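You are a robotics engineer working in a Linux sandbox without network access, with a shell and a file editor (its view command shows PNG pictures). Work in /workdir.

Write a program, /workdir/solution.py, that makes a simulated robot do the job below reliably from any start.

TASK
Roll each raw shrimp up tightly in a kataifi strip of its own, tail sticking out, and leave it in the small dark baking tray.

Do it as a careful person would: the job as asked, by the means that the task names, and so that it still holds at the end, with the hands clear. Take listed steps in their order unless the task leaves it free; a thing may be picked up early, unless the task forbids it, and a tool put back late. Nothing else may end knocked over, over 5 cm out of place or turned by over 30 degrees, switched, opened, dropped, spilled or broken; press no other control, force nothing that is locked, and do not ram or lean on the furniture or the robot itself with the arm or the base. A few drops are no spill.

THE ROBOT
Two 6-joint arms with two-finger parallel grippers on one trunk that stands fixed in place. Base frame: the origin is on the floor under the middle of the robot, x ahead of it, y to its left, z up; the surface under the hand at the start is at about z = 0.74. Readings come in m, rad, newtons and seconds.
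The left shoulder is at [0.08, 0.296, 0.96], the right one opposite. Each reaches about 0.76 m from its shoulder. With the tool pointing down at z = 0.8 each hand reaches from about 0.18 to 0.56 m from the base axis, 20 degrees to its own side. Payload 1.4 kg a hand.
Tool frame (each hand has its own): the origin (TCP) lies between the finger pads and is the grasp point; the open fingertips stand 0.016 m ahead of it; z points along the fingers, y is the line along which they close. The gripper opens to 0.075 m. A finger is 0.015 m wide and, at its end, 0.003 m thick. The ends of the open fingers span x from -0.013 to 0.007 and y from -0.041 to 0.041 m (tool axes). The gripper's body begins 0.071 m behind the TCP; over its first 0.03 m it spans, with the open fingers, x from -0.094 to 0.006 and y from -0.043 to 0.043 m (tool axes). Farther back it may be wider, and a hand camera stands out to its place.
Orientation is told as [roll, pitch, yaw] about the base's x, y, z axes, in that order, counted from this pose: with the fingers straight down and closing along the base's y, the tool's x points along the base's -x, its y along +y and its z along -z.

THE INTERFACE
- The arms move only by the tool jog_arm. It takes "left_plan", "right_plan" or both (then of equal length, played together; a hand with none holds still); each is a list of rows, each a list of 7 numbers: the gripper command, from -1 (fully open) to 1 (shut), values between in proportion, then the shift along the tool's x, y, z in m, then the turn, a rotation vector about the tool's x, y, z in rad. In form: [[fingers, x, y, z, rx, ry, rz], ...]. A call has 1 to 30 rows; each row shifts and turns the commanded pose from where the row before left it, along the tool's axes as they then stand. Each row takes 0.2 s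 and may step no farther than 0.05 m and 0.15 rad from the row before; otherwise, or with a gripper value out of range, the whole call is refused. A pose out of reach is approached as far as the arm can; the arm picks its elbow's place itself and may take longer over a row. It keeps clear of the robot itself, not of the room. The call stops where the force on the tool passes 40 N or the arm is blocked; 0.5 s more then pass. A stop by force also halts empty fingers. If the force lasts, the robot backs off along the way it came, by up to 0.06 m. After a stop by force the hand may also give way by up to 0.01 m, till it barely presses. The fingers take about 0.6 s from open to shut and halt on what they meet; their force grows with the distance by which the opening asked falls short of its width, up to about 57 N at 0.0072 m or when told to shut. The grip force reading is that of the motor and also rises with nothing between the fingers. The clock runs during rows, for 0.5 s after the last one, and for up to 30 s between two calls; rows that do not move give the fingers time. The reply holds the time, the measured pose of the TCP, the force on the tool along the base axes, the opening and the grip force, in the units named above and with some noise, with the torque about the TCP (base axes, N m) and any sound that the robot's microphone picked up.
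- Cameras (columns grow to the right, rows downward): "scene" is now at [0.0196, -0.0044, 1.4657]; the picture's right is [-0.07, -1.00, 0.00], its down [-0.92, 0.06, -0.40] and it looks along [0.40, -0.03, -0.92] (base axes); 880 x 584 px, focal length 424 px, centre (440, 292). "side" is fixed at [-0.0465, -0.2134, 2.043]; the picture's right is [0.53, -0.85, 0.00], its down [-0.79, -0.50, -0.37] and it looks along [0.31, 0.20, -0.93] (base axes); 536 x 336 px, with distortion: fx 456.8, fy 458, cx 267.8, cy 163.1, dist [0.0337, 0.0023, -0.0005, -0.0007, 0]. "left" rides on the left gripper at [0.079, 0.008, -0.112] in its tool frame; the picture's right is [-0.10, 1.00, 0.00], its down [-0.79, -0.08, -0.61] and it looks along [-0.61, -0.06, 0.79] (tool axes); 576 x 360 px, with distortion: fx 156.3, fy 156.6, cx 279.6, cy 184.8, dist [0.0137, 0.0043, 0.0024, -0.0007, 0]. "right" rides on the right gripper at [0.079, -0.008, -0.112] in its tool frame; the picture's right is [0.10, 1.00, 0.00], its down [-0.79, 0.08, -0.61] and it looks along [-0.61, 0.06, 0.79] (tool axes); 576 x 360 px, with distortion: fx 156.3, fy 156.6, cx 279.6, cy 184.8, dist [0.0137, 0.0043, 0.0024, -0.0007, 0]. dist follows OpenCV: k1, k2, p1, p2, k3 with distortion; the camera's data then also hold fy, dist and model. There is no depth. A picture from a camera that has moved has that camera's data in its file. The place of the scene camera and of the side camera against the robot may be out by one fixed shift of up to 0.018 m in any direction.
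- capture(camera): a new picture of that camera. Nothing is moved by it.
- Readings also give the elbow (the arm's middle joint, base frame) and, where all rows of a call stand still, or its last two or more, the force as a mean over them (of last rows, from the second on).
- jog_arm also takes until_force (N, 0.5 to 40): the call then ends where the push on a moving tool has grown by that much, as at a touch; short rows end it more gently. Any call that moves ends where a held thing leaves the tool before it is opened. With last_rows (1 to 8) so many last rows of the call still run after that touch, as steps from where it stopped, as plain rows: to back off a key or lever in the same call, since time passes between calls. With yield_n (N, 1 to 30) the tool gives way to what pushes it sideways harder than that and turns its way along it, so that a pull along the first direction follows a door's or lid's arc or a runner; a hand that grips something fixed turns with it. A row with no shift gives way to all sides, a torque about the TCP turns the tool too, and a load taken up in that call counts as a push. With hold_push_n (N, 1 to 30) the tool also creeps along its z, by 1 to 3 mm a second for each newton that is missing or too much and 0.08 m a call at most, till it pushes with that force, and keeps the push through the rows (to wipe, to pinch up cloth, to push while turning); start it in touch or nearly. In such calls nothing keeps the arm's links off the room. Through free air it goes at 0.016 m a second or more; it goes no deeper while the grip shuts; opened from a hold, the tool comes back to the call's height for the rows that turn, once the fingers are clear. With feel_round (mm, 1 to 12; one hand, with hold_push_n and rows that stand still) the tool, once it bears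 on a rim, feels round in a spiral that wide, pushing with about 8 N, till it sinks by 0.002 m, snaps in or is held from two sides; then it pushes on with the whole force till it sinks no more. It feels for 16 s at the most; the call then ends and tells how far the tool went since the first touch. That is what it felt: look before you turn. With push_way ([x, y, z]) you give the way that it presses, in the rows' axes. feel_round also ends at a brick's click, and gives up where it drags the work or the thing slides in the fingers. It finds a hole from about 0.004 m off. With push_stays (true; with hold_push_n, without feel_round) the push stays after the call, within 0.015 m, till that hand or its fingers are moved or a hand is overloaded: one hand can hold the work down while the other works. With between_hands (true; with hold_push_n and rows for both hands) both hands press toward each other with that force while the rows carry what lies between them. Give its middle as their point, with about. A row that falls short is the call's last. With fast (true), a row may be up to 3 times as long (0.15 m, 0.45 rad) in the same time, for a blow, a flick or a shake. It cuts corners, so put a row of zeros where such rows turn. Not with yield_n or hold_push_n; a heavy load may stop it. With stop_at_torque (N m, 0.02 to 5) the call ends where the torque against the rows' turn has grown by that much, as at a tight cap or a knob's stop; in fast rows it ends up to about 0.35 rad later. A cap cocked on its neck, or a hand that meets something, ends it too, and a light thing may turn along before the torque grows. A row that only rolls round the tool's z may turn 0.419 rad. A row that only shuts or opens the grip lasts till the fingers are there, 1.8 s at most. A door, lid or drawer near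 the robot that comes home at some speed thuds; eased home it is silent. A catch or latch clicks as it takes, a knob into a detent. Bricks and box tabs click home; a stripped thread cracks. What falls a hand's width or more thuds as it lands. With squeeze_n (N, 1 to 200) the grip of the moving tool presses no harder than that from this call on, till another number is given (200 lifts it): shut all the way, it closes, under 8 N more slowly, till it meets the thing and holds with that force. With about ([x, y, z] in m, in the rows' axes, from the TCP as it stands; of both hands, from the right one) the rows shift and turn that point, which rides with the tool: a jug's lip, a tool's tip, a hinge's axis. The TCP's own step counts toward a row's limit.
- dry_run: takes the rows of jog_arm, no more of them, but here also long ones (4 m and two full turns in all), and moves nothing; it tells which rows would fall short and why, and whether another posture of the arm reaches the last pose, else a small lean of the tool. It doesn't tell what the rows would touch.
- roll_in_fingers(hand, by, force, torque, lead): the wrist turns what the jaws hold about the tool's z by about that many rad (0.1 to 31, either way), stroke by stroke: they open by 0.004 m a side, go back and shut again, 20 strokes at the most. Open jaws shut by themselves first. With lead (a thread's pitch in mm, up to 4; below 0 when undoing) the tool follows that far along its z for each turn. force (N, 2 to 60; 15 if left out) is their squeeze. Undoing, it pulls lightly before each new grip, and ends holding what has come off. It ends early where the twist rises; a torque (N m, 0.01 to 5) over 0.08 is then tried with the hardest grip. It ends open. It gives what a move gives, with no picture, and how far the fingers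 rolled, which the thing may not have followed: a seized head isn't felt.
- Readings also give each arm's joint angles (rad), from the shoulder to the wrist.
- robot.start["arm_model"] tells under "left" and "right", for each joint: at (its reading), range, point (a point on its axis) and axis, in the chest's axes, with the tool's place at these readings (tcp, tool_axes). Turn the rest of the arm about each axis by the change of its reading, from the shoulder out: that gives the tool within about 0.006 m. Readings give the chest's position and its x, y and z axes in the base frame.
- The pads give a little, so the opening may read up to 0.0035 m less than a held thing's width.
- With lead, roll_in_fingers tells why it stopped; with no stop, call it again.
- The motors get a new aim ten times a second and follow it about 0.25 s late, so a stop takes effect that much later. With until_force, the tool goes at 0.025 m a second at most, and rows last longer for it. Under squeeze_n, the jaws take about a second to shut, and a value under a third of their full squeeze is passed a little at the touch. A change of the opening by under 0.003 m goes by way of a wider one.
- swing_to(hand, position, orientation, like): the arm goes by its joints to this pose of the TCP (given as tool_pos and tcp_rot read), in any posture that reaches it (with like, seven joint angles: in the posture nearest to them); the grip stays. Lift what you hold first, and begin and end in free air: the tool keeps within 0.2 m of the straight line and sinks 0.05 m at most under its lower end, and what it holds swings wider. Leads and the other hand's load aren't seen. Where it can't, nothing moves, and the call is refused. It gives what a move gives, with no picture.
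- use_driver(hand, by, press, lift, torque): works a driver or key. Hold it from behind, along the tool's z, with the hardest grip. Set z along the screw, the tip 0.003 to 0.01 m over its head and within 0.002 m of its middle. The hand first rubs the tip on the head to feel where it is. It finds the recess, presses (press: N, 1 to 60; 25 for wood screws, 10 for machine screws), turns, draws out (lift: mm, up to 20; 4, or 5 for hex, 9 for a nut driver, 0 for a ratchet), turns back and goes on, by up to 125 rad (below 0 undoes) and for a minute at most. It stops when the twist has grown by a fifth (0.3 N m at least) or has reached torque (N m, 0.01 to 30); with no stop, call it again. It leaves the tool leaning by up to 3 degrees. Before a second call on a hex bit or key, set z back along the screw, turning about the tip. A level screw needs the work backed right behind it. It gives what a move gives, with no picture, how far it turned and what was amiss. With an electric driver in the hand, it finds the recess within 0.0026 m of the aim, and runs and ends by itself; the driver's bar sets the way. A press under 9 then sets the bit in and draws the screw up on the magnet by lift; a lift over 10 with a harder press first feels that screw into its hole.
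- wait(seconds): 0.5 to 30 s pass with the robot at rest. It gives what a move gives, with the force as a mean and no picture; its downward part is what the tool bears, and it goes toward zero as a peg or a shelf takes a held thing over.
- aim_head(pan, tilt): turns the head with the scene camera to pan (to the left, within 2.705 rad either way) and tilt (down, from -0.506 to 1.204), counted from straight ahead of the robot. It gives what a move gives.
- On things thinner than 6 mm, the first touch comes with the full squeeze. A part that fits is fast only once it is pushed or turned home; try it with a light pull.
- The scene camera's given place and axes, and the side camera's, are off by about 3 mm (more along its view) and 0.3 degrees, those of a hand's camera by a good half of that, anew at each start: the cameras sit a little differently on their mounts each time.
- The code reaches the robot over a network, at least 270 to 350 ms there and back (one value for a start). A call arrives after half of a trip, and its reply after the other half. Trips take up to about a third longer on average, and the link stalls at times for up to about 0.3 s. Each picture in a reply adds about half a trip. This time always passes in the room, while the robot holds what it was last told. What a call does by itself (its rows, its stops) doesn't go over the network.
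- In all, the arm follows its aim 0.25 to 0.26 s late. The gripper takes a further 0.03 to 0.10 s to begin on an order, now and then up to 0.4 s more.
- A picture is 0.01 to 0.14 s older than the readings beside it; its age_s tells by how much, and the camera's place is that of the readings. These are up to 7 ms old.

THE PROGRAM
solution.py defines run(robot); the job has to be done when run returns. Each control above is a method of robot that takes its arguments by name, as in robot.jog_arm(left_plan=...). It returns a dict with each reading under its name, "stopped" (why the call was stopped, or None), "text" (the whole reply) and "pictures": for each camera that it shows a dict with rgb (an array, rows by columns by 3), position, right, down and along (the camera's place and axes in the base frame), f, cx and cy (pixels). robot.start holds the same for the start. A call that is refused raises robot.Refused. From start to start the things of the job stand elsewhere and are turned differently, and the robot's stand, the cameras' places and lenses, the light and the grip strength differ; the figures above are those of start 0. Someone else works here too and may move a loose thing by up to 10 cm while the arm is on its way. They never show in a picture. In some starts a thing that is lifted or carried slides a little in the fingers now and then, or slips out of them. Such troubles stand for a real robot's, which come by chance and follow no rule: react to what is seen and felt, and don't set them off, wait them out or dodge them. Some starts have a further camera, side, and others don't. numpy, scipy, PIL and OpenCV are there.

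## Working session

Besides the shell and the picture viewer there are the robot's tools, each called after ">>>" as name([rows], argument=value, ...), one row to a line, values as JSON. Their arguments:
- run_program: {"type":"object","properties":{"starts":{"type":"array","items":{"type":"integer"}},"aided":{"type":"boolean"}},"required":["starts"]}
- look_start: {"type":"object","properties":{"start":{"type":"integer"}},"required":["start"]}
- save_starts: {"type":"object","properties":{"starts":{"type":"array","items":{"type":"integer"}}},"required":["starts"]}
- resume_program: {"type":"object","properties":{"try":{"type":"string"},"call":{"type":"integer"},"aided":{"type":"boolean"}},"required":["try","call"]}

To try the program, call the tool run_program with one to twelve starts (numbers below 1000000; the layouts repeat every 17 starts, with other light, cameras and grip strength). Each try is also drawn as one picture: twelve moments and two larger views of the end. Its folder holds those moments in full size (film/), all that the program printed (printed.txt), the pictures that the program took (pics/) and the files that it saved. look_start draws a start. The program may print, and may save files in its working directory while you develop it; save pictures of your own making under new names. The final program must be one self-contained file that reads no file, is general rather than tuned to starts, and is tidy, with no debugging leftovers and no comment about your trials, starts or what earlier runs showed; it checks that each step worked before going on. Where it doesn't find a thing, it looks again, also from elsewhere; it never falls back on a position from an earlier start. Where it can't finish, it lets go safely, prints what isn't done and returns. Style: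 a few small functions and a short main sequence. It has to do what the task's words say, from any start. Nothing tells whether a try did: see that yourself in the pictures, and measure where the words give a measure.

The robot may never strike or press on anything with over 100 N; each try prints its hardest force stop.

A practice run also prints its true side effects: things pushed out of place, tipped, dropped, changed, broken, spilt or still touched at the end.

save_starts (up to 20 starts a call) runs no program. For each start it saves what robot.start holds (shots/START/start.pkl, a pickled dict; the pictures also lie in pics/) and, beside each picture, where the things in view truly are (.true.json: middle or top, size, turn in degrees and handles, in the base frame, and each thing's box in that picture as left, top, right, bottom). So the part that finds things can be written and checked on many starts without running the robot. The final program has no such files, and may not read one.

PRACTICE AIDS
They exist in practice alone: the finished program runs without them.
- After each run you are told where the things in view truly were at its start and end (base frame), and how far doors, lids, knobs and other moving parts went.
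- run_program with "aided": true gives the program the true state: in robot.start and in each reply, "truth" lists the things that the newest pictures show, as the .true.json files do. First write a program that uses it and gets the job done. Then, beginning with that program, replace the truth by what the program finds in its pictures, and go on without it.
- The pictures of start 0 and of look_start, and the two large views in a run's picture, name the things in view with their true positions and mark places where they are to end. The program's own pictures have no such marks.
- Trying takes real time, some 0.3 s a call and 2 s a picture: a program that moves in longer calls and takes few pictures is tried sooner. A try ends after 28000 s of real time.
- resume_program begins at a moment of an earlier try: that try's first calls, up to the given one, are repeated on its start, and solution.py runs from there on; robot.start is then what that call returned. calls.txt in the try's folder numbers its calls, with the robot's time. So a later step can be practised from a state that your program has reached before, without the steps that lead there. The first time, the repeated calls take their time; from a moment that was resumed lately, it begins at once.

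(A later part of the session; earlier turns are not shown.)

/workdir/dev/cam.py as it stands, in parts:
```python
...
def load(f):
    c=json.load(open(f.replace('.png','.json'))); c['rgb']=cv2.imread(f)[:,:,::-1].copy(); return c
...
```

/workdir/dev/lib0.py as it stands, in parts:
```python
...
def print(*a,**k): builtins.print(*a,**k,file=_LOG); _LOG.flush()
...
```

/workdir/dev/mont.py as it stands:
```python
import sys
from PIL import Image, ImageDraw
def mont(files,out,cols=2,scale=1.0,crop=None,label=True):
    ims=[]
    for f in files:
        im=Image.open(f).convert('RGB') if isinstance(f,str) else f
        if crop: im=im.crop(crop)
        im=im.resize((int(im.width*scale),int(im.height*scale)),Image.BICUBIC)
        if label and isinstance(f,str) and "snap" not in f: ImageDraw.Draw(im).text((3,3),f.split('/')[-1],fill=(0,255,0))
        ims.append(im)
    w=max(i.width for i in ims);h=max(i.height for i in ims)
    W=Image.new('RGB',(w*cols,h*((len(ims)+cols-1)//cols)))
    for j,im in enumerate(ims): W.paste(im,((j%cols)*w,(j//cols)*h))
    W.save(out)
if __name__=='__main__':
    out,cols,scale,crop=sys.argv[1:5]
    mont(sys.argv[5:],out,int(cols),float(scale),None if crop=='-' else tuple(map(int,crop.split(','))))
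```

```bash
cd /workdir; cat dev/e18.py dev/e19.py; cat dev/see.sh
```

```text
def unlimit(a): a.robot.jog_arm(**{a.name+'_plan':[[1-2*a.opening/OPEN]+[0.]*6]},squeeze_n=200)
def pinch_far(a,lane):
    e=far_end(a,lane); back=Lane(lane.at(*e),lane.yaw+np.pi); opening,lean=0.02,rad(5)
    for tilt in rad(np.arange(-5,30,2)):
        if a.reaches(back.back_finger(a,-0.007,0.03,tilt,opening,lean)): break
    a.travel(back.back_finger(a,-0.007,0.03,tilt,opening,lean),opening); low=opening*max(0,np.sin(tilt))
    a.move(back.back_finger(a,-0.007,0.008+low,tilt,opening,lean),free=True); a.move(back.back_finger(a,-0.007,low,tilt,opening,lean),step=0.003); quiet_snap(a,'on end')
    ws=np.linspace(opening,0,8); a.move(*[back.back_finger(a,0.013-w,low*w/opening,tilt,w,lean) for w in ws],opening=ws); a.grip(0)
    note('far end',(e*1000).round(),'tilt',np.degrees(tilt).round(),brief(a)); return e[0]-0.011,-tilt
def carry(a,lane,at,tilt,s,r,sag):
    Lf=at-s; pts=[]
    for ln in np.linspace(0.02,Lf,8): pts.append((Lf-ln+sag*np.arcsinh(ln/sag),np.hypot(ln,sag)-sag+0.003))
    if Lf>0.11:
        pts.append((r,Lf-r*np.pi/2+r))
        for th in rad([100,115,135,160,185,205,220,230]):
            s0=sag*np.tan(np.pi-th); s1=s0+Lf-r*th
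            p=(r*np.sin(th)-sag*(np.arcsinh(s1/sag)-np.arcsinh(s0/sag)),r-r*np.cos(th)+np.hypot(sag,s1)-np.hypot(sag,s0))
            if p[1]<0.028: break
            pts.append(p)
    else:
        for th in rad(np.arange(70,260,15)):
            f=Lf-r*th
            if f<0.004: break
            pts.append((r*np.sin(th)+f*np.cos(th),r-r*np.cos(th)+f*np.sin(th)))
        pts+=[(-r-0.005,max(0.012,min(pts[-1][1]-0.004,r-(Lf-1.5*np.pi*r)-0.002)))]
    path=[]
    for i,(x,z) in enumerate(pts):
        t=np.interp(i,[0,8,len(pts)],[tilt,rad(-5),rad(-20)])
        while t>rad(-40) and not a.reaches(lane.hand(a,s+x,z,t)): t-=rad(3)
        path.append(lane.hand(a,s+x,z,t))
    for lo,hi in ((0,9),(9,13),(13,17),(17,99)):
        if path[lo:hi]: a.move(*path[lo:hi],step=0.008); note(brief(a,' c%d'%lo)); quiet_snap(a,'c%d'%lo)
    P=lane.local(a.place[:3]); a.move(lane.hand(a,P[0]-0.005,P[2],t),opening=0.01); a.grip(0.01); a.move(lane.hand(a,P[0]-0.02,P[2]+0.03,t),step=0.008)
def wipe_pinch(a,lane,half,tilt=0.0,low=0.005):
    s=shrimp_at(a.robot,lane); w=2*half+0.022
    a.move(lane.back_finger(a,s-half-0.002,0.05,tilt,w),opening=w,free=True); a.move(lane.back_finger(a,s-half-0.002,low,tilt,w),step=0.004); note(brief(a,'wiped')); quiet_snap(a,'wiped')
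    ws=np.linspace(w,2*half+0.004,5); a.move(*[lane.back_finger(a,s-half-0.002,low,tilt,v) for v in ws],opening=ws); a.grip(0,4); note(brief(a,'pinched')); quiet_snap(a,'pinched'); return s
def relay(a,lane,r,hang,to,depth,t1=0):
    up=lane.around(a,to+hang*1.2,r+hang,rad(-10),depth); a.move(raised(a.place,0.02),up,step=0.012); quiet_snap(a,'hang')
    q=lane.around(a,to,r+0.001,t1,depth); a.move(lane.around(a,to+0.02,r+0.008,t1,depth),q,step=0.006); note(brief(a,'down')); a.grip(a.width+0.008); a.move(lane.around(a,to,r,t1,-0.03),step=0.006); unlimit(a)
def snug(a,lane):
    w=0.025; s=shrimp_at(a.robot,lane); t0,t1=rad(-20),rad(10); h=w/2+0.0005
    gap=0.016; sd=np.r_[lane.axes@[np.cos(t0),0,-np.sin(t0)],0,0,0]*(gap/2-0.004)
    p0=lane.around(a,s,h,t0,-0.001); a.move(lane.around(a,s,h,t0,-0.028)+sd,opening=w+gap,free=True,swing=0.1); a.move(p0+sd,step=0.007); a.move(p0,opening=w+0.008,step=0.001)
    w=a.grip(0,4); ds=0.3*w/2*(t1-t0)
    a.move(*[lane.around(a,s+u*ds,h+0.002*min(1,3*np.sin(np.pi*u)),t0+u*(t1-t0),-0.001) for u in np.linspace(0,1,10)[1:]]); s+=ds
    w=max(0.025,a.width); note(brief(a,'snug')); a.grip(w+0.007); a.move(lane.around(a,s,h,t1,-0.03),step=0.006,opening=w+0.014); unlimit(a)
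def get_end(a,lane):
    for _ in range(3):
        at,tilt=pinch_far(a,lane)
        if a.width>0.0004: break
        a.grip(0.02); a.move(raised(a.place,0.03))
    return at,tilt
def main(robot):
    a,lane=resumed(robot,12,[-0.5,-0.2,0.1,-2.1,-0.1,0.7],[-2.9,3.9,-0.8]); snug(a,lane); side(a,lane,'snug')
    at,tilt=get_end(a,lane); s=shrimp_at(robot,lane); carry(a,lane,at,tilt,s,0.0135,0.035); side(a,lane,'over')
    wipe_pinch(a,lane,0.0155); relay(a,lane,0.0145,0.10,0.06,0.008); side(a,lane,'relaid')
    at,tilt=get_end(a,lane); s=shrimp_at(robot,lane); carry(a,lane,at,tilt,s,0.016,0.012); side(a,lane,'over2')
    wipe_pinch(a,lane,0.0175); relay(a,lane,0.016,0.02,0.06,0.010); side(a,lane,'end')
def unlimit(a): a.robot.jog_arm(**{a.name+'_plan':[[1-2*a.opening/OPEN]+[0.]*6]},squeeze_n=200)
def pinch_far(a,lane):
    e=far_end(a,lane); back=Lane(lane.at(*e),lane.yaw+np.pi); opening,lean=0.02,rad(5)
    for tilt in rad(np.arange(-5,30,2)):
        if a.reaches(back.back_finger(a,-0.007,0.03,tilt,opening,lean)): break
    a.travel(back.back_finger(a,-0.007,0.03,tilt,opening,lean),opening); low=opening*max(0,np.sin(tilt))
    a.move(back.back_finger(a,-0.007,0.008+low,tilt,opening,lean),free=True); a.move(back.back_finger(a,-0.007,low,tilt,opening,lean),step=0.003); quiet_snap(a,'on end')
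    ws=np.linspace(opening,0.0012,7); a.move(*[back.back_finger(a,0.013-w,low*w/opening,tilt,w,lean) for w in ws],opening=ws); quiet_snap(a,'shut'); note('grip',a.reply[a.name+'_grip_force'],a.width)
    note('far end',(e*1000).round(),'tilt',np.degrees(tilt).round(),brief(a)); return e[0]-0.011,-tilt
def carry(a,lane,at,tilt,s,r,sag):
    Lf=at-s; pts=[]
    for ln in np.linspace(0.02,Lf,8): pts.append((Lf-ln+sag*np.arcsinh(ln/sag),np.hypot(ln,sag)-sag+0.003))
    if Lf>0.08:
        pts.append((r,Lf-r*np.pi/2+r))
        for th in rad([100,115,135,160,185,205,220,230]):
            s0=sag*np.tan(np.pi-th); s1=s0+Lf-r*th
            p=(r*np.sin(th)-sag*(np.arcsinh(s1/sag)-np.arcsinh(s0/sag)),r-r*np.cos(th)+np.hypot(sag,s1)-np.hypot(sag,s0))
            if p[1]<0.028: break
            pts.append(p)
    else:
        for th in rad(np.arange(70,260,15)):
            f=Lf-r*th
            if f<0.004: break
            pts.append((r*np.sin(th)+f*np.cos(th),r-r*np.cos(th)+f*np.sin(th)))
        pts+=[(-r-0.005,max(0.012,min(pts[-1][1]-0.004,r-(Lf-1.5*np.pi*r)-0.002)))]
    path=[]
    for i,(x,z) in enumerate(pts):
        t=np.interp(i,[0,8,len(pts)],[tilt,rad(-5),rad(-20)])
        while t>rad(-40) and not a.reaches(lane.hand(a,s+x,z,t)): t-=rad(3)
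        path.append(lane.hand(a,s+x,z,t))
    for lo,hi in ((0,9),(9,13),(13,17),(17,99)):
        if path[lo:hi]: a.move(*path[lo:hi],step=0.008); note(brief(a,' c%d'%lo)); quiet_snap(a,'c%d'%lo)
    P=lane.local(a.place[:3]); a.move(lane.hand(a,P[0]-0.005,P[2],t),opening=0.01); a.grip(0.01); a.move(lane.hand(a,P[0]-0.02,P[2]+0.03,t),step=0.008)
def wipe_pinch(a,lane,half,tilt=0.0,low=0.005):
    s=shrimp_at(a.robot,lane); w=2*half+0.022
    a.move(lane.back_finger(a,s-half-0.002,0.05,tilt,w),opening=w,free=True); a.move(lane.back_finger(a,s-half-0.002,low,tilt,w),step=0.004); note(brief(a,'wiped')); quiet_snap(a,'wiped')
    ws=np.linspace(w,2*half+0.004,5); a.move(*[lane.back_finger(a,s-half-0.002,low,tilt,v) for v in ws],opening=ws); a.grip(0,4); note(brief(a,'pinched')); quiet_snap(a,'pinched'); return s
def relay(a,lane,r,hang,to,depth,t1=0):
    up=lane.around(a,to+hang*1.2,r+hang,rad(-10),depth); a.move(raised(a.place,0.02),up,step=0.012); quiet_snap(a,'hang')
    q=lane.around(a,to,r+0.001,t1,depth); a.move(lane.around(a,to+0.02,r+0.008,t1,depth),q,step=0.006); note(brief(a,'down')); a.grip(a.width+0.008); a.move(lane.around(a,to,r,t1,-0.03),step=0.006); unlimit(a)
def snug(a,lane):
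    w=0.025; s=shrimp_at(a.robot,lane); t0,t1=rad(-20),rad(10); h=w/2+0.0005
    gap=0.016; sd=np.r_[lane.axes@[np.cos(t0),0,-np.sin(t0)],0,0,0]*(gap/2-0.004)
    p0=lane.around(a,s,h,t0,-0.001); a.move(lane.around(a,s,h,t0,-0.028)+sd,opening=w+gap,free=True,swing=0.1); a.move(p0+sd,step=0.007); a.move(p0,opening=w+0.008,step=0.001)
    w=a.grip(0,4); ds=0.3*w/2*(t1-t0)
    a.move(*[lane.around(a,s+u*ds,h+0.002*min(1,3*np.sin(np.pi*u)),t0+u*(t1-t0),-0.001) for u in np.linspace(0,1,10)[1:]]); s+=ds
    w=max(0.025,a.width); note(brief(a,'snug')); a.grip(w+0.007); a.move(lane.around(a,s,h,t1,-0.03),step=0.006,opening=w+0.014); unlimit(a)
def get_end(a,lane):
    for _ in range(3):
        at,tilt=pinch_far(a,lane)
        break
        a.grip(0.02); a.move(raised(a.place,0.03))
    return at,tilt
def stroke_path(r,tilt,gamma,b0,b1):
    g=2*r*np.sin(gamma); loc=[]
    for x,lo,hi in ((g/2+0.003,b0,tilt),(g/2,tilt,tilt+gamma),(-g/2,tilt-gamma,tilt),(-g/2-0.003,tilt,b1)):
        for b in np.linspace(lo,hi,20): loc.append([x*np.cos(tilt)-r*np.sin(b),-x*np.sin(tilt)-r*np.cos(b)])
    loc=np.array(loc); run=np.r_[0,np.cumsum(np.linalg.norm(np.diff(loc,axis=0),axis=1))]
    return g,run,np.c_[run-loc[:,0],r-loc[:,1]+0.05*run]
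def stroke(a,lane,r):
    tilt=rad(-15); s=shrimp_at(a.robot,lane); g,run,p=stroke_path(r,tilt,rad(40),rad(-108),rad(8))
    d=np.r_[0,np.cumsum(np.linalg.norm(np.diff(p,axis=0),axis=1))]; u=np.linspace(0,1,25); p=np.c_[np.interp(u*d[-1],d,p[:,0]),np.interp(u*d[-1],d,p[:,1])]; path=[lane.hand(a,s+x,z,tilt) for x,z in p]
    a.move(lane.hand(a,s+p[0,0]-0.008,0.042,tilt),opening=g,free=True); a.move(lane.hand(a,s+p[0,0]-0.006,p[0,1]+0.002,tilt),free=True,step=0.008)
    for k in range(0,25,5): a.move(*path[k:k+5],step=0.05); note(brief(a,' st%d'%k))
    quiet_snap(a,'stroked'); a.move(raised(a.place,0.02),step=0.004); a.robot.wait(seconds=2); note(brief(a,'rest'))
def main(robot):
    a,lane=resumed(robot,12,[-0.5,-0.2,0.1,-2.1,-0.1,0.7],[-2.9,3.9,-0.8]); snug(a,lane); stroke(a,lane,0.013); side(a,lane,'rest')
    at,tilt=get_end(a,lane); s=shrimp_at(robot,lane); carry(a,lane,at,tilt,s,0.0155,0.025); side(a,lane,'over')
    wipe_pinch(a,lane,0.0165); relay(a,lane,0.016,0.035,0.06,0.010); side(a,lane,'end')
cd /workdir; R=runs/$1; [ -z "$NOLOG" ] && cat $R/log.txt | cut -c1-220 | sed -E 's/ +/ /g; s/\[ /[/g'; tail -1 $R/calls.txt | cut -c1-60
python3 dev/mont.py v/${OUT:-a}.png ${2:-7} ${4:-0.8} - $(ls $R/snap*.png | sed -n "${3:-1,99}p")
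```

>>> run_program(starts=[5,6,8,9,22,23,25,26], aided=true)

```text
start 5: the program ran to its end; ended at 137 s after 73 calls; force stops 0; side effects: none; picture: runs/029_start5/film.png
truly, at the start (base frame, m): small dark baking tray top [0.44, -0.335, 0.744], turned -90.0 degrees; buttered kataifi strip middle [0.381, 0.023, 0.763], its own corners [[0.271, 0.061, 0.761], [0.264, 0.022, 0.761], [0.492, -0.013, 0.763], [0.498, 0.023, 0.763]], 100% lying open; buttered kataifi strip middle [0.36, -0.105, 0.763], its own corners [[0.249, -0.067, 0.761], [0.245, -0.104, 0.761], [0.469, -0.142, 0.763], [0.477, -0.104, 0.763]], 100% lying open; straightened raw shrimp middle [0.41, 0.221, 0.755], turned -42.0 degrees; straightened raw shrimp middle [0.53, 0.255, 0.75], turned 73.0 degrees; blue shrimp dish middle [0.367, 0.244, 0.746], turned -90.0 degrees; pastry board middle [0.401, -0.046, 0.751], turned -100.0 degrees; small dark baking tray middle [0.44, -0.335, 0.747], turned -90.0 degrees; recipe leaflet middle [0.713, 0.026, 0.873], turned -89.0 degrees
truly, at the end (base frame, m): small dark baking tray top [0.44, -0.335, 0.744], turned -90.0 degrees; buttered kataifi strip middle [0.404, -0.033, 0.763], its own corners [[0.312, 0.027, 0.763], [0.29, -0.007, 0.763], [0.515, -0.053, 0.763], [0.509, -0.018, 0.763]], 100% lying open; buttered kataifi strip middle [0.368, -0.119, 0.764], its own corners [[0.254, -0.091, 0.768], [0.262, -0.125, 0.759], [0.475, -0.147, 0.774], [0.48, -0.115, 0.778]], 100% lying open; straightened raw shrimp middle [0.41, 0.221, 0.755], turned -42.0 degrees; straightened raw shrimp middle [0.53, 0.255, 0.75], turned 73.0 degrees; pastry board middle [0.407, -0.055, 0.751], turned -98.0 degrees; small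 dark baking tray middle [0.44, -0.335, 0.747], turned -90.0 degrees; recipe leaflet middle [0.713, 0.026, 0.873], turned -89.0 degrees; blue shrimp dish middle [0.367, 0.244, 0.746], turned -90.0 degrees; sealed dough carton middle [0.7, -0.428, 0.765], turned -94.0 degrees

start 6: the program ran to its end; ended at 146 s after 73 calls; force stops 0; side effects: none; picture: runs/029_start6/film.png
truly, at the start (base frame, m): small dark baking tray top [0.44, -0.335, 0.744], turned -90.0 degrees; buttered kataifi strip middle [0.383, -0.012, 0.763], its own corners [[0.268, 0.004, 0.761], [0.269, -0.036, 0.761], [0.499, -0.025, 0.763], [0.498, 0.011, 0.763]], 100% lying open; buttered kataifi strip middle [0.388, -0.141, 0.763], its own corners [[0.271, -0.127, 0.761], [0.275, -0.164, 0.761], [0.502, -0.156, 0.763], [0.503, -0.117, 0.763]], 100% lying open; straightened raw shrimp middle [0.428, 0.214, 0.755], turned 86.0 degrees; straightened raw shrimp middle [0.466, 0.187, 0.755], turned -100.0 degrees; pastry board middle [0.417, -0.076, 0.751], turned -88.0 degrees; blue shrimp dish middle [0.402, 0.21, 0.746], turned -97.0 degrees; small dark baking tray middle [0.44, -0.335, 0.747], turned -90.0 degrees; recipe leaflet middle [0.697, 0.074, 0.873], turned -87.0 degrees
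truly, at the end (base frame, m): small dark baking tray top [0.44, -0.335, 0.744], turned -90.0 degrees; buttered kataifi strip middle [0.423, -0.069, 0.763], its own corners [[0.323, -0.024, 0.763], [0.307, -0.061, 0.763], [0.536, -0.073, 0.763], [0.524, -0.039, 0.763]], 100% lying open; buttered kataifi strip middle [0.398, -0.155, 0.764], its own corners [[0.287, -0.148, 0.758], [0.289, -0.178, 0.766], [0.503, -0.162, 0.767], [0.506, -0.133, 0.763]], 100% lying open; straightened raw shrimp middle [0.428, 0.214, 0.755], turned 86.0 degrees; straightened raw shrimp middle [0.466, 0.187, 0.755], turned -100.0 degrees; pastry board middle [0.421, -0.082, 0.751], turned -87.0 degrees; small dark baking tray middle [0.44, -0.335, 0.747], turned -90.0 degrees; recipe leaflet middle [0.697, 0.074, 0.873], turned -87.0 degrees; blue shrimp dish middle [0.402, 0.21, 0.746], turned -97.0 degrees; sealed dough carton middle [0.7, -0.428, 0.765], turned -94.0 degrees

start 8: the program ran to its end; ended at 138 s after 73 calls; force stops 0; side effects: none; picture: runs/029_start8/film.png
truly, at the start (base frame, m): small dark baking tray top [0.39, -0.335, 0.744], turned -90.0 degrees; buttered kataifi strip middle [0.368, -0.009, 0.763], its own corners [[0.252, 0.006, 0.761], [0.253, -0.034, 0.761], [0.484, -0.023, 0.763], [0.483, 0.013, 0.763]], 100% lying open; buttered kataifi strip middle [0.372, -0.139, 0.763], its own corners [[0.256, -0.125, 0.761], [0.259, -0.162, 0.761], [0.487, -0.154, 0.763], [0.487, -0.115, 0.763]], 100% lying open; straightened raw shrimp middle [0.335, 0.216, 0.755], turned 37.0 degrees; straightened raw shrimp middle [0.461, 0.174, 0.75], turned -122.0 degrees; blue shrimp dish middle [0.314, 0.199, 0.746], turned -84.0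 degrees; pastry board middle [0.401, -0.073, 0.751], turned -88.0 degrees; small dark baking tray middle [0.39, -0.335, 0.747], turned -90.0 degrees; recipe leaflet middle [0.656, -0.032, 0.873], turned -88.0 degrees
truly, at the end (base frame, m): small dark baking tray top [0.39, -0.335, 0.744], turned -90.0 degrees; buttered kataifi strip middle [0.409, -0.083, 0.764], its own corners [[0.313, -0.024, 0.763], [0.294, -0.06, 0.763], [0.521, -0.114, 0.763], [0.519, -0.078, 0.763]], 100% lying open; buttered kataifi strip middle [0.387, -0.152, 0.765], its own corners [[0.286, -0.144, 0.764], [0.291, -0.181, 0.763], [0.493, -0.158, 0.763], [0.484, -0.121, 0.767]], 97% lying open; straightened raw shrimp middle [0.335, 0.216, 0.755], turned 37.0 degrees; straightened raw shrimp middle [0.461, 0.174, 0.75], turned -122.0 degrees; pastry board middle [0.407, -0.081, 0.751], turned -87.0 degrees; recipe leaflet middle [0.656, -0.032, 0.873], turned -88.0 degrees; small dark baking tray middle [0.39, -0.335, 0.747], turned -90.0 degrees; blue shrimp dish middle [0.314, 0.199, 0.746], turned -84.0 degrees; sealed dough carton middle [0.65, -0.428, 0.765], turned -94.0 degrees

start 9: the program ran to its end; ended at 147 s after 73 calls; force stops 0; side effects: kw strip is still touched; picture: runs/029_start9/film.png
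truly, at the start (base frame, m): small dark baking tray top [0.39, -0.335, 0.744], turned -90.0 degrees; buttered kataifi strip middle [0.373, -0.002, 0.763], its own corners [[0.257, 0.017, 0.761], [0.257, -0.024, 0.761], [0.488, -0.018, 0.763], [0.488, 0.018, 0.763]], 100% lying open; buttered kataifi strip middle [0.374, -0.132, 0.763], its own corners [[0.258, -0.114, 0.761], [0.26, -0.151, 0.761], [0.487, -0.149, 0.763], [0.489, -0.11, 0.763]], 100% lying open; straightened raw shrimp middle [0.265, 0.213, 0.75], turned 89.0 degrees; straightened raw shrimp middle [0.537, 0.231, 0.75], turned 84.0 degrees; blue shrimp dish middle [0.39, 0.22, 0.746], turned -90.0 degrees; pastry board middle [0.404, -0.067, 0.751], turned -90.0 degrees; small dark baking tray middle [0.39, -0.335, 0.747], turned -90.0 degrees; recipe leaflet middle [0.656, -0.063, 0.873], turned -91.0 degrees
truly, at the end (base frame, m): small dark baking tray top [0.39, -0.335, 0.744], turned -90.0 degrees; buttered kataifi strip middle [0.404, -0.053, 0.763], its own corners [[0.303, -0.01, 0.763], [0.288, -0.047, 0.763], [0.517, -0.053, 0.763], [0.504, -0.02, 0.763]], 100% lying open; buttered kataifi strip middle [0.388, -0.141, 0.765], its own corners [[0.277, -0.134, 0.763], [0.285, -0.17, 0.768], [0.47, -0.153, 0.77], [0.47, -0.115, 0.764]], 94% lying open; straightened raw shrimp middle [0.265, 0.213, 0.75], turned 89.0 degrees; straightened raw shrimp middle [0.537, 0.231, 0.75], turned 84.0 degrees; pastry board middle [0.409, -0.073, 0.751], turned -89.0 degrees; recipe leaflet middle [0.656, -0.063, 0.873], turned -91.0 degrees; small dark baking tray middle [0.39, -0.335, 0.747], turned -90.0 degrees; blue shrimp dish middle [0.39, 0.22, 0.746], turned -90.0 degrees; sealed dough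 carton middle [0.65, -0.428, 0.765], turned -94.0 degrees

start 22: the program ran to its end; ended at 131 s after 73 calls; force stops 0; side effects: none; picture: runs/029_start22/film.png
truly, at the start (base frame, m): small dark baking tray top [0.44, -0.335, 0.744], turned -90.0 degrees; buttered kataifi strip middle [0.381, 0.023, 0.763], its own corners [[0.271, 0.061, 0.761], [0.264, 0.022, 0.761], [0.492, -0.013, 0.763], [0.498, 0.023, 0.763]], 100% lying open; buttered kataifi strip middle [0.36, -0.105, 0.763], its own corners [[0.249, -0.067, 0.761], [0.245, -0.104, 0.761], [0.469, -0.142, 0.763], [0.477, -0.104, 0.763]], 100% lying open; straightened raw shrimp middle [0.41, 0.221, 0.755], turned -42.0 degrees; straightened raw shrimp middle [0.53, 0.255, 0.75], turned 73.0 degrees; blue shrimp dish middle [0.367, 0.244, 0.746], turned -90.0 degrees; pastry board middle [0.401, -0.046, 0.751], turned -100.0 degrees; small dark baking tray middle [0.44, -0.335, 0.747], turned -90.0 degrees; recipe leaflet middle [0.713, 0.026, 0.873], turned -89.0 degrees
truly, at the end (base frame, m): small dark baking tray top [0.44, -0.335, 0.744], turned -90.0 degrees; buttered kataifi strip middle [0.386, 0.013, 0.763], its own corners [[0.276, 0.052, 0.763], [0.268, 0.013, 0.762], [0.499, -0.015, 0.763], [0.501, 0.02, 0.763]], 100% lying open; buttered kataifi strip middle [0.358, -0.114, 0.763], its own corners [[0.247, -0.081, 0.755], [0.25, -0.115, 0.751], [0.464, -0.146, 0.773], [0.473, -0.109, 0.772]], 100% lying open; straightened raw shrimp middle [0.41, 0.221, 0.755], turned -42.0 degrees; straightened raw shrimp middle [0.53, 0.255, 0.75], turned 73.0 degrees; pastry board middle [0.404, -0.051, 0.751], turned -99.0 degrees; small dark baking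 tray middle [0.44, -0.335, 0.747], turned -90.0 degrees; recipe leaflet middle [0.713, 0.026, 0.873], turned -89.0 degrees; blue shrimp dish middle [0.367, 0.244, 0.746], turned -90.0 degrees; sealed dough carton middle [0.7, -0.428, 0.765], turned -94.0 degrees

start 23: the program ran to its end; ended at 132 s after 73 calls; force stops 0; side effects: none; picture: runs/029_start23/film.png
truly, at the start (base frame, m): small dark baking tray top [0.44, -0.335, 0.744], turned -90.0 degrees; buttered kataifi strip middle [0.383, -0.012, 0.763], its own corners [[0.268, 0.004, 0.761], [0.269, -0.036, 0.761], [0.499, -0.025, 0.763], [0.498, 0.011, 0.763]], 100% lying open; buttered kataifi strip middle [0.388, -0.141, 0.763], its own corners [[0.271, -0.127, 0.761], [0.275, -0.164, 0.761], [0.502, -0.156, 0.763], [0.503, -0.117, 0.763]], 100% lying open; straightened raw shrimp middle [0.428, 0.214, 0.755], turned 86.0 degrees; straightened raw shrimp middle [0.466, 0.187, 0.755], turned -100.0 degrees; pastry board middle [0.417, -0.076, 0.751], turned -88.0 degrees; blue shrimp dish middle [0.402, 0.21, 0.746], turned -97.0 degrees; small dark baking tray middle [0.44, -0.335, 0.747], turned -90.0 degrees; recipe leaflet middle [0.697, 0.074, 0.873], turned -87.0 degrees
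truly, at the end (base frame, m): small dark baking tray top [0.441, -0.339, 0.744], turned -88.0 degrees; buttered kataifi strip middle [0.417, -0.068, 0.763], its own corners [[0.31, -0.037, 0.763], [0.3, -0.076, 0.763], [0.531, -0.06, 0.763], [0.516, -0.027, 0.763]], 100% lying open; buttered kataifi strip middle [0.414, -0.183, 0.764], its own corners [[0.298, -0.173, 0.762], [0.302, -0.205, 0.766], [0.522, -0.194, 0.777], [0.514, -0.16, 0.763]], 100% lying open; straightened raw shrimp middle [0.428, 0.214, 0.755], turned 86.0 degrees; straightened raw shrimp middle [0.466, 0.187, 0.755], turned -100.0 degrees; pastry board middle [0.433, -0.104, 0.751], turned -88.0 degrees; small dark baking tray middle [0.441, -0.339, 0.747], turned -88.0 degrees; recipe leaflet middle [0.697, 0.074, 0.873], turned -87.0 degrees; blue shrimp dish middle [0.402, 0.21, 0.746], turned -97.0 degrees; sealed dough carton middle [0.7, -0.428, 0.765], turned -94.0 degrees

start 25: the program ran to its end; ended at 144 s after 73 calls; force stops 0; side effects: none; picture: runs/029_start25/film.png
truly, at the start (base frame, m): small dark baking tray top [0.39, -0.335, 0.744], turned -90.0 degrees; buttered kataifi strip middle [0.368, -0.009, 0.763], its own corners [[0.252, 0.006, 0.761], [0.253, -0.034, 0.761], [0.484, -0.023, 0.763], [0.483, 0.013, 0.763]], 100% lying open; buttered kataifi strip middle [0.372, -0.139, 0.763], its own corners [[0.256, -0.125, 0.761], [0.259, -0.162, 0.761], [0.487, -0.154, 0.763], [0.487, -0.115, 0.763]], 100% lying open; straightened raw shrimp middle [0.335, 0.216, 0.755], turned 37.0 degrees; straightened raw shrimp middle [0.461, 0.174, 0.75], turned -122.0 degrees; blue shrimp dish middle [0.314, 0.199, 0.746], turned -84.0 degrees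; pastry board middle [0.401, -0.073, 0.751], turned -88.0 degrees; small dark baking tray middle [0.39, -0.335, 0.747], turned -90.0 degrees; recipe leaflet middle [0.656, -0.032, 0.873], turned -88.0 degrees
truly, at the end (base frame, m): small dark baking tray top [0.39, -0.335, 0.744], turned -90.0 degrees; buttered kataifi strip middle [0.409, -0.081, 0.763], its own corners [[0.312, -0.023, 0.763], [0.294, -0.059, 0.763], [0.522, -0.108, 0.763], [0.518, -0.072, 0.763]], 100% lying open; buttered kataifi strip middle [0.389, -0.156, 0.765], its own corners [[0.283, -0.148, 0.763], [0.29, -0.184, 0.766], [0.493, -0.165, 0.769], [0.48, -0.13, 0.773]], 98% lying open; straightened raw shrimp middle [0.335, 0.216, 0.755], turned 37.0 degrees; straightened raw shrimp middle [0.461, 0.174, 0.75], turned -122.0 degrees; pastry board middle [0.408, -0.082, 0.751], turned -87.0 degrees; recipe leaflet middle [0.656, -0.032, 0.873], turned -88.0 degrees; small dark baking tray middle [0.39, -0.335, 0.747], turned -90.0 degrees; blue shrimp dish middle [0.314, 0.199, 0.746], turned -84.0 degrees; sealed dough carton middle [0.65, -0.428, 0.765], turned -94.0 degrees

start 26: the program ran to its end; ended at 148 s after 74 calls; force stops 0; side effects: none; picture: runs/029_start26/film.png
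truly, at the start (base frame, m): small dark baking tray top [0.39, -0.335, 0.744], turned -90.0 degrees; buttered kataifi strip middle [0.373, -0.002, 0.763], its own corners [[0.257, 0.017, 0.761], [0.257, -0.024, 0.761], [0.488, -0.018, 0.763], [0.488, 0.018, 0.763]], 100% lying open; buttered kataifi strip middle [0.374, -0.132, 0.763], its own corners [[0.258, -0.114, 0.761], [0.26, -0.151, 0.761], [0.487, -0.149, 0.763], [0.489, -0.11, 0.763]], 100% lying open; straightened raw shrimp middle [0.265, 0.213, 0.75], turned 89.0 degrees; straightened raw shrimp middle [0.537, 0.231, 0.75], turned 84.0 degrees; blue shrimp dish middle [0.39, 0.22, 0.746], turned -90.0 degrees; pastry board middle [0.404, -0.067, 0.751], turned -90.0 degrees; small dark baking tray middle [0.39, -0.335, 0.747], turned -90.0 degrees; recipe leaflet middle [0.656, -0.063, 0.873], turned -91.0 degrees
truly, at the end (base frame, m): small dark baking tray top [0.39, -0.335, 0.744], turned -90.0 degrees; buttered kataifi strip middle [0.403, -0.05, 0.763], its own corners [[0.3, -0.013, 0.763], [0.287, -0.051, 0.763], [0.517, -0.046, 0.763], [0.503, -0.013, 0.763]], 100% lying open; buttered kataifi strip middle [0.387, -0.157, 0.765], its own corners [[0.28, -0.142, 0.771], [0.288, -0.176, 0.771], [0.475, -0.173, 0.765], [0.477, -0.134, 0.763]], 92% lying open; straightened raw shrimp middle [0.265, 0.213, 0.75], turned 89.0 degrees; straightened raw shrimp middle [0.537, 0.231, 0.75], turned 84.0 degrees; pastry board middle [0.416, -0.083, 0.751], turned -89.0 degrees; recipe leaflet middle [0.656, -0.063, 0.873], turned -91.0 degrees; small dark baking tray middle [0.39, -0.335, 0.747], turned -90.0 degrees; blue shrimp dish middle [0.39, 0.22, 0.746], turned -90.0 degrees; sealed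 dough carton middle [0.65, -0.428, 0.765], turned -94.0 degrees
```

```bash
cd /workdir; for n in 5 6 8 9 22 23 25 26; do echo == $n; cut -c1-220 runs/029_start$n/log.txt | sed -E 's/ +/ /g; s/\[ /[/g'; done
```

```text
== 5
cal right [174, 109, 140, 157] [-0.7 0. 0.2 -0.3 -0.3 -0.4] [-0.2 5.1 0.7] touch 3.6 F 12
slide press 1.0 F 11 [-3. 8. 10.] e [-6. 24. 3.] wanted [23. -44.] got [10. -19.] yaw -9>-7 len 230 board [6. -8.]
near d 14.0 shut 2.0 lean 5 F 8 w 3.5 grip 17 lifted [53. 38.] after z [9. -2.] wide 37 len 226
STOP right stopped in row 8 (right hand): the held thing left the tool; the commanded pose is now the measured one []
far d 14.0 shut 2.0 lean 5 F 7 w 2.7 grip 8 lifted [41. 45.] after z [6. 13.] wide 37 len 223
slide press 1.0 F 9 [-0. 7. 6.] e [10. 25. 2.] wanted [8. -95.] got [-15. -132.] yaw -7>-6 len 223 board [0. -1.]
near d 14.0 shut 2.0 lean 5 F 14 w 4.0 grip 15 lifted [55. 38.] after z [4. -3.] wide 37 len 223
far d 14.0 shut 2.0 lean 5 F 7 w 2.9 grip 24 lifted [47. 54.] after z [12. 16.] wide 33 len 221
== 6
cal right [174, 89, 146, 152] [-0.5 -0.2 0. -1.6 0.9 -0.9] [-1.6 2.5 -1.1] touch 2.3 F 8
slide press 2.0 F 10 [-8. 8. 14.] e [-18. 23. 4.] wanted [33. -39.] got [10. -14.] yaw 2>4 len 230 board [4. -6.]
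near d 20.0 shut 2.0 lean 5 F 8 w 4.1 grip 16 lifted [49. 51.] after z [2. 5.] wide 32 len 229
far d 20.0 shut 2.0 lean 5 F 8 w 4.7 grip 21 lifted [32. 31.] after z [1. 1.] wide 30 len 221
slide press 2.0 F 9 [-0. 8. 7.] e [4. 28. 3.] wanted [30. -95.] got [16. -130.] yaw 4>3 len 221 board [0. 0.]
near d 20.0 shut 2.0 lean 5 F 9 w 4.5 grip 22 lifted [40. 45.] after z [-3. 5.] wide 31 len 220
far d 20.0 shut 2.0 lean 5 F 8 w 4.5 grip 21 lifted [42. 35.] after z [5. 1.] wide 29 len 217
== 8
cal right [182, 104, 148, 162] [-0.4 -0.1 0.1 -1.4 -0.1 -1.3] [-0.8 -0.9 -0.6] touch 3.0 F 9
slide press 1.0 F 5 [-9. 9. 15.] e [-17. 22. 3.] wanted [32. -38.] got [13. -16.] yaw 2>4 len 230 board [6. -8.]
near d 26.0 shut 2.0 lean 5 F 13 w 4.3 grip 21 lifted [35. 46.] after z [-5. 5.] wide 36 len 223
far d 26.0 shut 2.0 lean 5 F 4 w 4.0 grip 16 lifted [40. 40.] after z [1. 1.] wide 37 len 216
slide press 1.0 F 8 [-1. 9. 8.] e [4. 28. 2.] wanted [29. -92.] got [20. -131.] yaw 4>6 len 216 board [0. 0.]
near d 26.0 shut 2.0 lean 5 F 11 w 4.0 grip 18 lifted [41. 39.] after z [2. 1.] wide 37 len 204
far d 26.0 shut 2.0 lean 5 F 5 w 4.0 grip 16 lifted [43. 40.] after z [1. 5.] wide 38 len 201
== 9
cal right [178, 104, 147, 156] [-0.6 -0.1 0.2 -0.9 2. -2.3] [-0. 4. -0.6] touch 2.0 F 10
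slide press 2.0 F 10 [-8. 7. 12.] e [-13. 21. 3.] wanted [30. -39.] got [10. -15.] yaw 1>2 len 230 board [5. -6.]
near d 33.0 shut 2.0 lean 5 F 8 w 4.0 grip 14 lifted [39. 44.] after z [-9. -3.] wide 36 len 211
far d 33.0 shut 2.0 lean 5 F 5 w 4.0 grip 20 lifted [40. 37.] after z [5. 1.] wide 38 len 206
slide press 2.0 F 8 [0. 9. 5.] e [6. 27. 3.] wanted [27. -95.] got [13. -133.] yaw 3>4 len 206 board [0. 0.]
near d 33.0 shut 2.0 lean 5 F 5 w 4.0 grip 15 lifted [38. 38.] after z [-5. 1.] wide 38 len 198
far d 33.0 shut 2.0 lean 5 F 4 w 5.5 grip 32 lifted [45. 41.] after z [8. 2.] wide 38 len 190
== 22
cal right [176, 109, 140, 160] [-0.6 -0. 0.1 -0.1 -0.2 -0.2] [-1.4 4.7 0.4] touch 3.1 F 9
slide press 1.0 F 8 [-3. 10. 10.] e [-6. 24. 3.] wanted [23. -44.] got [6. -11.] yaw -9>-8 len 230 board [3. -4.]
near d 14.0 shut 4.5 lean 5 F 10 w 4.3 grip 3 lifted [54. 53.] after z [9. 4.] wide 35 len 230
STOP right stopped in row 7 (right hand): the held thing left the tool; the commanded pose is now the measured one []
far d 14.0 shut 4.5 lean 5 F 5 w 4.3 grip 2 lifted [8. 4.] after z [8. 4.] wide 39 len 227
slide press 1.0 F 10 [0. 1. 1.] e [5. 5. 1.] wanted [11. -102.] got [-21. -130.] yaw -8>-8 len 227 board [0. -1.]
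near d 14.0 shut 4.5 lean 5 F 11 w 4.0 grip 5 lifted [50. 42.] after z [-7. -11.] wide 33 len 224
far d 14.0 shut 4.5 lean 5 F 7 w 4.3 grip 2 lifted [13. 11.] after z [11. 10.] wide 38 len 222
== 23
cal right [183, 101, 159, 155] [-0.4 -0.3 -0.1 -1.5 1.2 -1. ] [-2.6 -1.1 -1.5] touch 2.5 F 10
slide press 2.0 F 9 [-9. 9. 14.] e [-18. 24. 4.] wanted [33. -39.] got [9. -11.] yaw 2>3 len 230 board [4. -5.]
near d 20.0 shut 4.5 lean 5 F 12 w 4.6 grip 4 lifted [47. 39.] after z [3. -3.] wide 36 len 226
STOP right stopped in row 9 (right hand): the held thing left the tool; the commanded pose is now the measured one []
STOP right stopped in row 5 (right hand): the held thing left the tool; the commanded pose is now the measured one []
far d 20.0 shut 4.5 lean 5 F 7 w 4.7 grip 3 lifted [21. 12.] after z [9. 1.] wide 39 len 218
slide press 2.0 F 13 [-2. 12. 10.] e [1. 37. 4.] wanted [31. -97.] got [29. -158.] yaw 4>2 len 220 board [12. -23.]
STOP right stopped in row 4 (right hand): the held thing left the tool; the commanded pose is now the measured one []
near d 20.0 shut 4.5 lean 5 F 17 w 6.2 grip 16 lifted [-4. -2.] after z [-3. 2.] wide 31 len 221
far d 20.0 shut 4.5 lean 5 F 4 w 4.6 grip 3 lifted [53. 36.] after z [15. 1.] wide 38 len 218
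== 25
cal right [172, 97, 148, 159] [-0.5 -0.1 0.2 -1.3 -0.1 -1.7] [-0.9 -0.1 0.2] touch 3.5 F 12
slide press 1.0 F 9 [-8. 6. 13.] e [-15. 20. 4.] wanted [32. -38.] got [14. -19.] yaw 2>5 len 230 board [7. -9.]
near d 26.0 shut 4.5 lean 5 F 12 w 5.8 grip 7 lifted [36. 47.] after z [-4. 7.] wide 35 len 224
STOP right stopped in row 4 (right hand): the held thing left the tool; the commanded pose is now the measured one []
far d 26.0 shut 4.5 lean 5 F 5 w 4.8 grip 3 lifted [11. 8.] after z [8. 1.] wide 38 len 214
slide press 1.0 F 10 [-2. 10. 8.] e [4. 31. 3.] wanted [27. -89.] got [20. -132.] yaw 5>6 len 214 board [0. 0.]
near d 26.0 shut 4.5 lean 5 F 15 w 5.1 grip 8 lifted [40. 48.] after z [1. 6.] wide 37 len 202
STOP right stopped in row 11 (right hand): the held thing left the tool; the commanded pose is now the measured one []
far d 26.0 shut 4.5 lean 5 F 8 w 5.8 grip 3 lifted [54. 37.] after z [7. 11.] wide 38 len 201
== 26
cal right [178, 106, 154, 160] [-0.6 -0. 0.2 -0.8 1.9 -2.4] [-1.4 0.6 0.3] touch 0.7 F 12
slide press 2.0 F 8 [-5. 7. 15.] e [-13. 22. 3.] wanted [30. -39.] got [13. -19.] yaw 1>3 len 230 board [7. -8.]
STOP right stopped in row 13 (right hand): the held thing left the tool; the commanded pose is now the measured one []
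near d 33.0 shut 4.5 lean 5 F 9 w 4.7 grip 3 lifted [35. 35.] after z [-9. -10.] wide 37 len 211
STOP right stopped in row 13 (right hand): the held thing left the tool; the commanded pose is now the measured one []
STOP right stopped in row 2 (right hand): the held thing left the tool; the commanded pose is now the measured one []
far d 33.0 shut 4.5 lean 5 F 9 w 5.7 grip 3 lifted [6. 4.] after z [2. 1.] wide 39 len 208
slide press 2.0 F 12 [-0. 7. 5.] e [5. 28. 3.] wanted [24. -90.] got [13. -135.] yaw 3>0 len 209 board [5. -7.]
near d 33.0 shut 4.5 lean 5 F 8 w 6.0 grip 34 lifted [38. 50.] after z [1. 8.] wide 35 len 204
far d 33.0 shut 4.5 lean 5 F 7 w 6.5 grip 18 lifted [38. 36.] after z [3. 1.] wide 39 len 192
```

```bash
cd /workdir; python3 dev/mont.py v/a.png 6 0.8 - $(ls runs/029_start8/snap*.png runs/029_start9/snap*.png)
```

```text
(no output)
```

View /workdir/v/a.png

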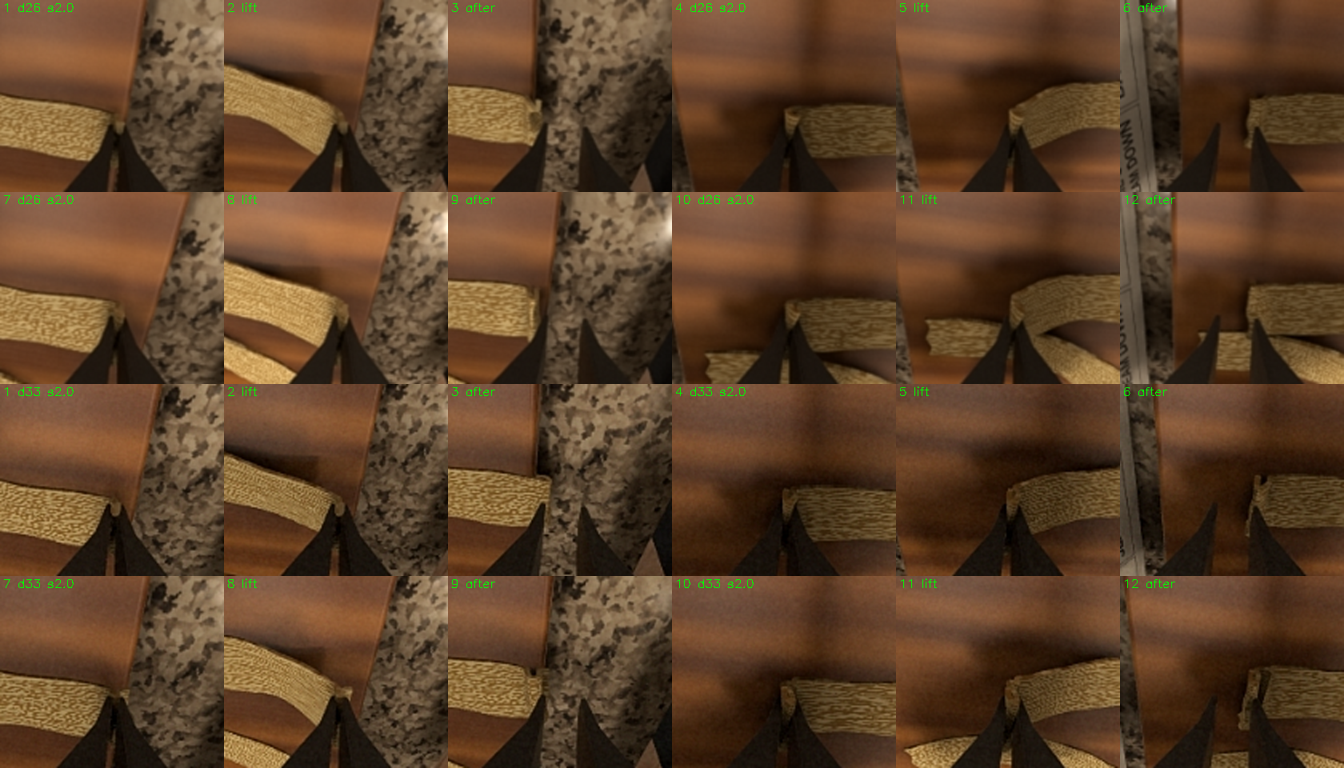

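```bash
cd /workdir; ls runs/028_start12 runs/028_start12/pics | head -70; cat dev/fake.py; cat dev/mont.py; python3 -c "
import json;d=json.load(open('shots/12/pics/000_scene.true.json'))
for t in d['things']: print(t)" | cut -c1-600
```

```text
runs/028_start12:
calls.txt
film
film.png
log.txt
pics
printed.txt
snap001.png
snap002.png
snap003.png
snap004.png
snap005.png
snap006.png
snap007.png
solution.py

runs/028_start12/pics:
000_left.json
000_left.png
000_right.json
000_right.png
000_scene.json
000_scene.png
000_side.json
000_side.png
005_scene.json
005_scene.png
007_left.json
007_left.png
010_left.json
010_left.png
012_left.json
012_left.png
015_left.json
015_left.png
038_left.json
038_left.png
045_left.json
045_left.png
073_left.json
073_left.png
079_left.json
079_left.png
086_left.json
086_left.png
096_left.json
096_left.png
100_left.json
100_left.png
"""kinematic stand-in for the robot: catches slips of the pen before a real run"""
import pickle,sys,json,glob,os,numpy as np
from scipy.spatial.transform import Rotation as Rot
sys.path.insert(0,'/workdir/dev'); from lib0 import Kin,rot,rv,rpy_of
class Fake:
    class Refused(Exception): pass
    def __init__(s,n):
        s.start=pickle.load(open(f'/workdir/shots/{n}/start.pkl','rb')); T={}
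        for f in glob.glob(f'/workdir/shots/{n}/pics/*.true.json'):
            for t in json.load(open(f))['things']: T[(t['name'],tuple(t.get('centre',t.get('top'))))]=t
        s.start['truth']=list(T.values()); s.st=dict(s.start); s.t=0
        s.K={h:Kin(s.start['arm_model'][h],np.array(s.start['chest position'])) for h in('left','right')}
        s.c={h:(np.array(s.start[h+'_tool_pos']),rot(s.start[h+'_tcp_rot'])) for h in s.K}
    def jog_arm(s,left_plan=None,right_plan=None,**kw):
        for h,pl in(('left',left_plan),('right',right_plan)):
            if pl is None: continue
            assert 1<=len(pl)<=30; p,R=s.c[h]; q=s.st[h+'_joint angles']
            for r in pl:
                assert -1<=r[0]<=1 and np.linalg.norm(r[1:4])<=(0.15 if kw.get("fast") else 0.05) and np.linalg.norm(r[4:])<=0.15,r
                p=p+R@r[1:4]; R=R@rv(r[4:]); q,e=s.K[h].ik(p,R,q)
                if e>1e-3: print('UNREACH',h,p,e)
            s.c[h]=p,R; s.st.update({h+'_joint angles':list(q),h+'_tool_pos':list(p),h+'_tcp_rot':list(rpy_of(R)),h+'_width':max(0.02 if r[0]==1 else 0,(1-r[0])/2*0.075)}); s.t+=0.2*len(pl)+0.8
        s.st['time_s']=s.t; s.st['text']=''; return dict(s.st)
    def capture(s,camera):
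        c=dict(s.start['pictures'][camera])
        if camera in s.c:
            p0,R0=np.array(s.start[camera+'_tool_pos']),rot(s.start[camera+'_tcp_rot']); p,R=s.c[camera]; Q=R@R0.T
            c['position']=p+Q@(c['position']-p0)
            for k in('right','down','along'): c[k]=Q@c[k]
        return {'pictures':{camera:c},'truth':s.start['truth'],'text':'','stopped':None}
    def aim_head(s,**k): return dict(s.st)
    def wait(s,**k): return dict(s.st)
if __name__=='__main__':
    os.makedirs('/tmp/f',exist_ok=True); os.chdir('/tmp/f')
    for n in sys.argv[1:]:
        g={}; exec(open('/workdir/solution.py').read(),g); r=Fake(int(n)); g['run'](r); print(n,'time',r.t)
import sys
from PIL import Image, ImageDraw
def mont(files,out,cols=2,scale=1.0,crop=None,label=True):
    ims=[]
    for f in files:
        im=Image.open(f).convert('RGB') if isinstance(f,str) else f
        if crop: im=im.crop(crop)
        im=im.resize((int(im.width*scale),int(im.height*scale)),Image.BICUBIC)
        if label and isinstance(f,str) and "snap" not in f: ImageDraw.Draw(im).text((3,3),f.split('/')[-1],fill=(0,255,0))
        ims.append(im)
    w=max(i.width for i in ims);h=max(i.height for i in ims)
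    W=Image.new('RGB',(w*cols,h*((len(ims)+cols-1)//cols)))
    for j,im in enumerate(ims): W.paste(im,((j%cols)*w,(j//cols)*h))
    W.save(out)
if __name__=='__main__':
    out,cols,scale,crop=sys.argv[1:5]
    mont(sys.argv[5:],out,int(cols),float(scale),None if crop=='-' else tuple(map(int,crop.split(','))))
{'name': 'small dark baking tray', 'top': [0.44, -0.185, 0.744], 'size': [0.156, 0.196], 'yaw': -90.0}
{'name': 'buttered kataifi strip', 'centre': [0.413, 0.173, 0.763], 'corners': [[0.528, 0.155, 0.763], [0.529, 0.191, 0.763], [0.298, 0.193, 0.761], [0.297, 0.153, 0.761]], 'top_z': 0.763, 'own_corners': [[0.298, 0.193, 0.761], [0.297, 0.153, 0.761], [0.528, 0.155, 0.763], [0.529, 0.191, 0.763]], 'lies_open': 1.0, 'box': [366, 242, 400, 336]}
{'name': 'buttered kataifi strip', 'centre': [0.412, 0.043, 0.763], 'corners': [[0.525, 0.023, 0.763], [0.528, 0.062, 0.763], [0.296, 0.063, 0.761], [0.298, 0.026, 0.761]], 'top_z': 0.763, 'own_corners': [[0.296, 0.063, 0.761], [0.298, 0.026, 0.761], [0.525, 0.023, 0.763], [0.528, 0.062, 0.763]], 'lies_open': 1.0, 'box': [429, 265, 453, 342]}
{'name': 'straightened raw shrimp', 'centre': [0.524, 0.391, 0.75], 'size': [0.095, 0.023, 0.02], 'yaw': -124.0, 'tilt': 0, 'foot_top_z': [0.74, 0.76], 'box': [304, 245, 318, 254]}
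{'name': 'straightened raw shrimp', 'centre': [0.39, 0.378, 0.755], 'size': [0.095, 0.023, 0.02], 'yaw': -96.0, 'tilt': 0, 'foot_top_z': [0.745, 0.765], 'box': [270, 283, 312, 297]}
{'name': 'blue shrimp dish', 'centre': [0.356, 0.381, 0.746], 'size': [0.15, 0.17, 0.012], 'yaw': -92.0, 'tilt': 0, 'foot_top_z': [0.74, 0.752], 'box': [242, 268, 328, 343]}
{'name': 'pastry board', 'centre': [0.443, 0.108, 0.751], 'size': [0.3, 0.26, 0.022], 'yaw': -91.0, 'tilt': 0, 'foot_top_z': [0.74, 0.762], 'box': [337, 226, 482, 339]}
{'name': 'small dark baking tray', 'centre': [0.44, -0.185, 0.747], 'size': [0.17, 0.21, 0.014], 'yaw': -90.0, 'tilt': 0, 'foot_top_z': [0.74, 0.754], 'box': [507, 248, 593, 339]}
{'name': 'recipe leaflet', 'centre': [0.704, 0.091, 0.873], 'size': [0.42, 0.193, 0.265], 'yaw': -90.0, 'tilt': 0, 'foot_top_z': [0.74, 1.005], 'box': [334, 79, 540, 226]}
```

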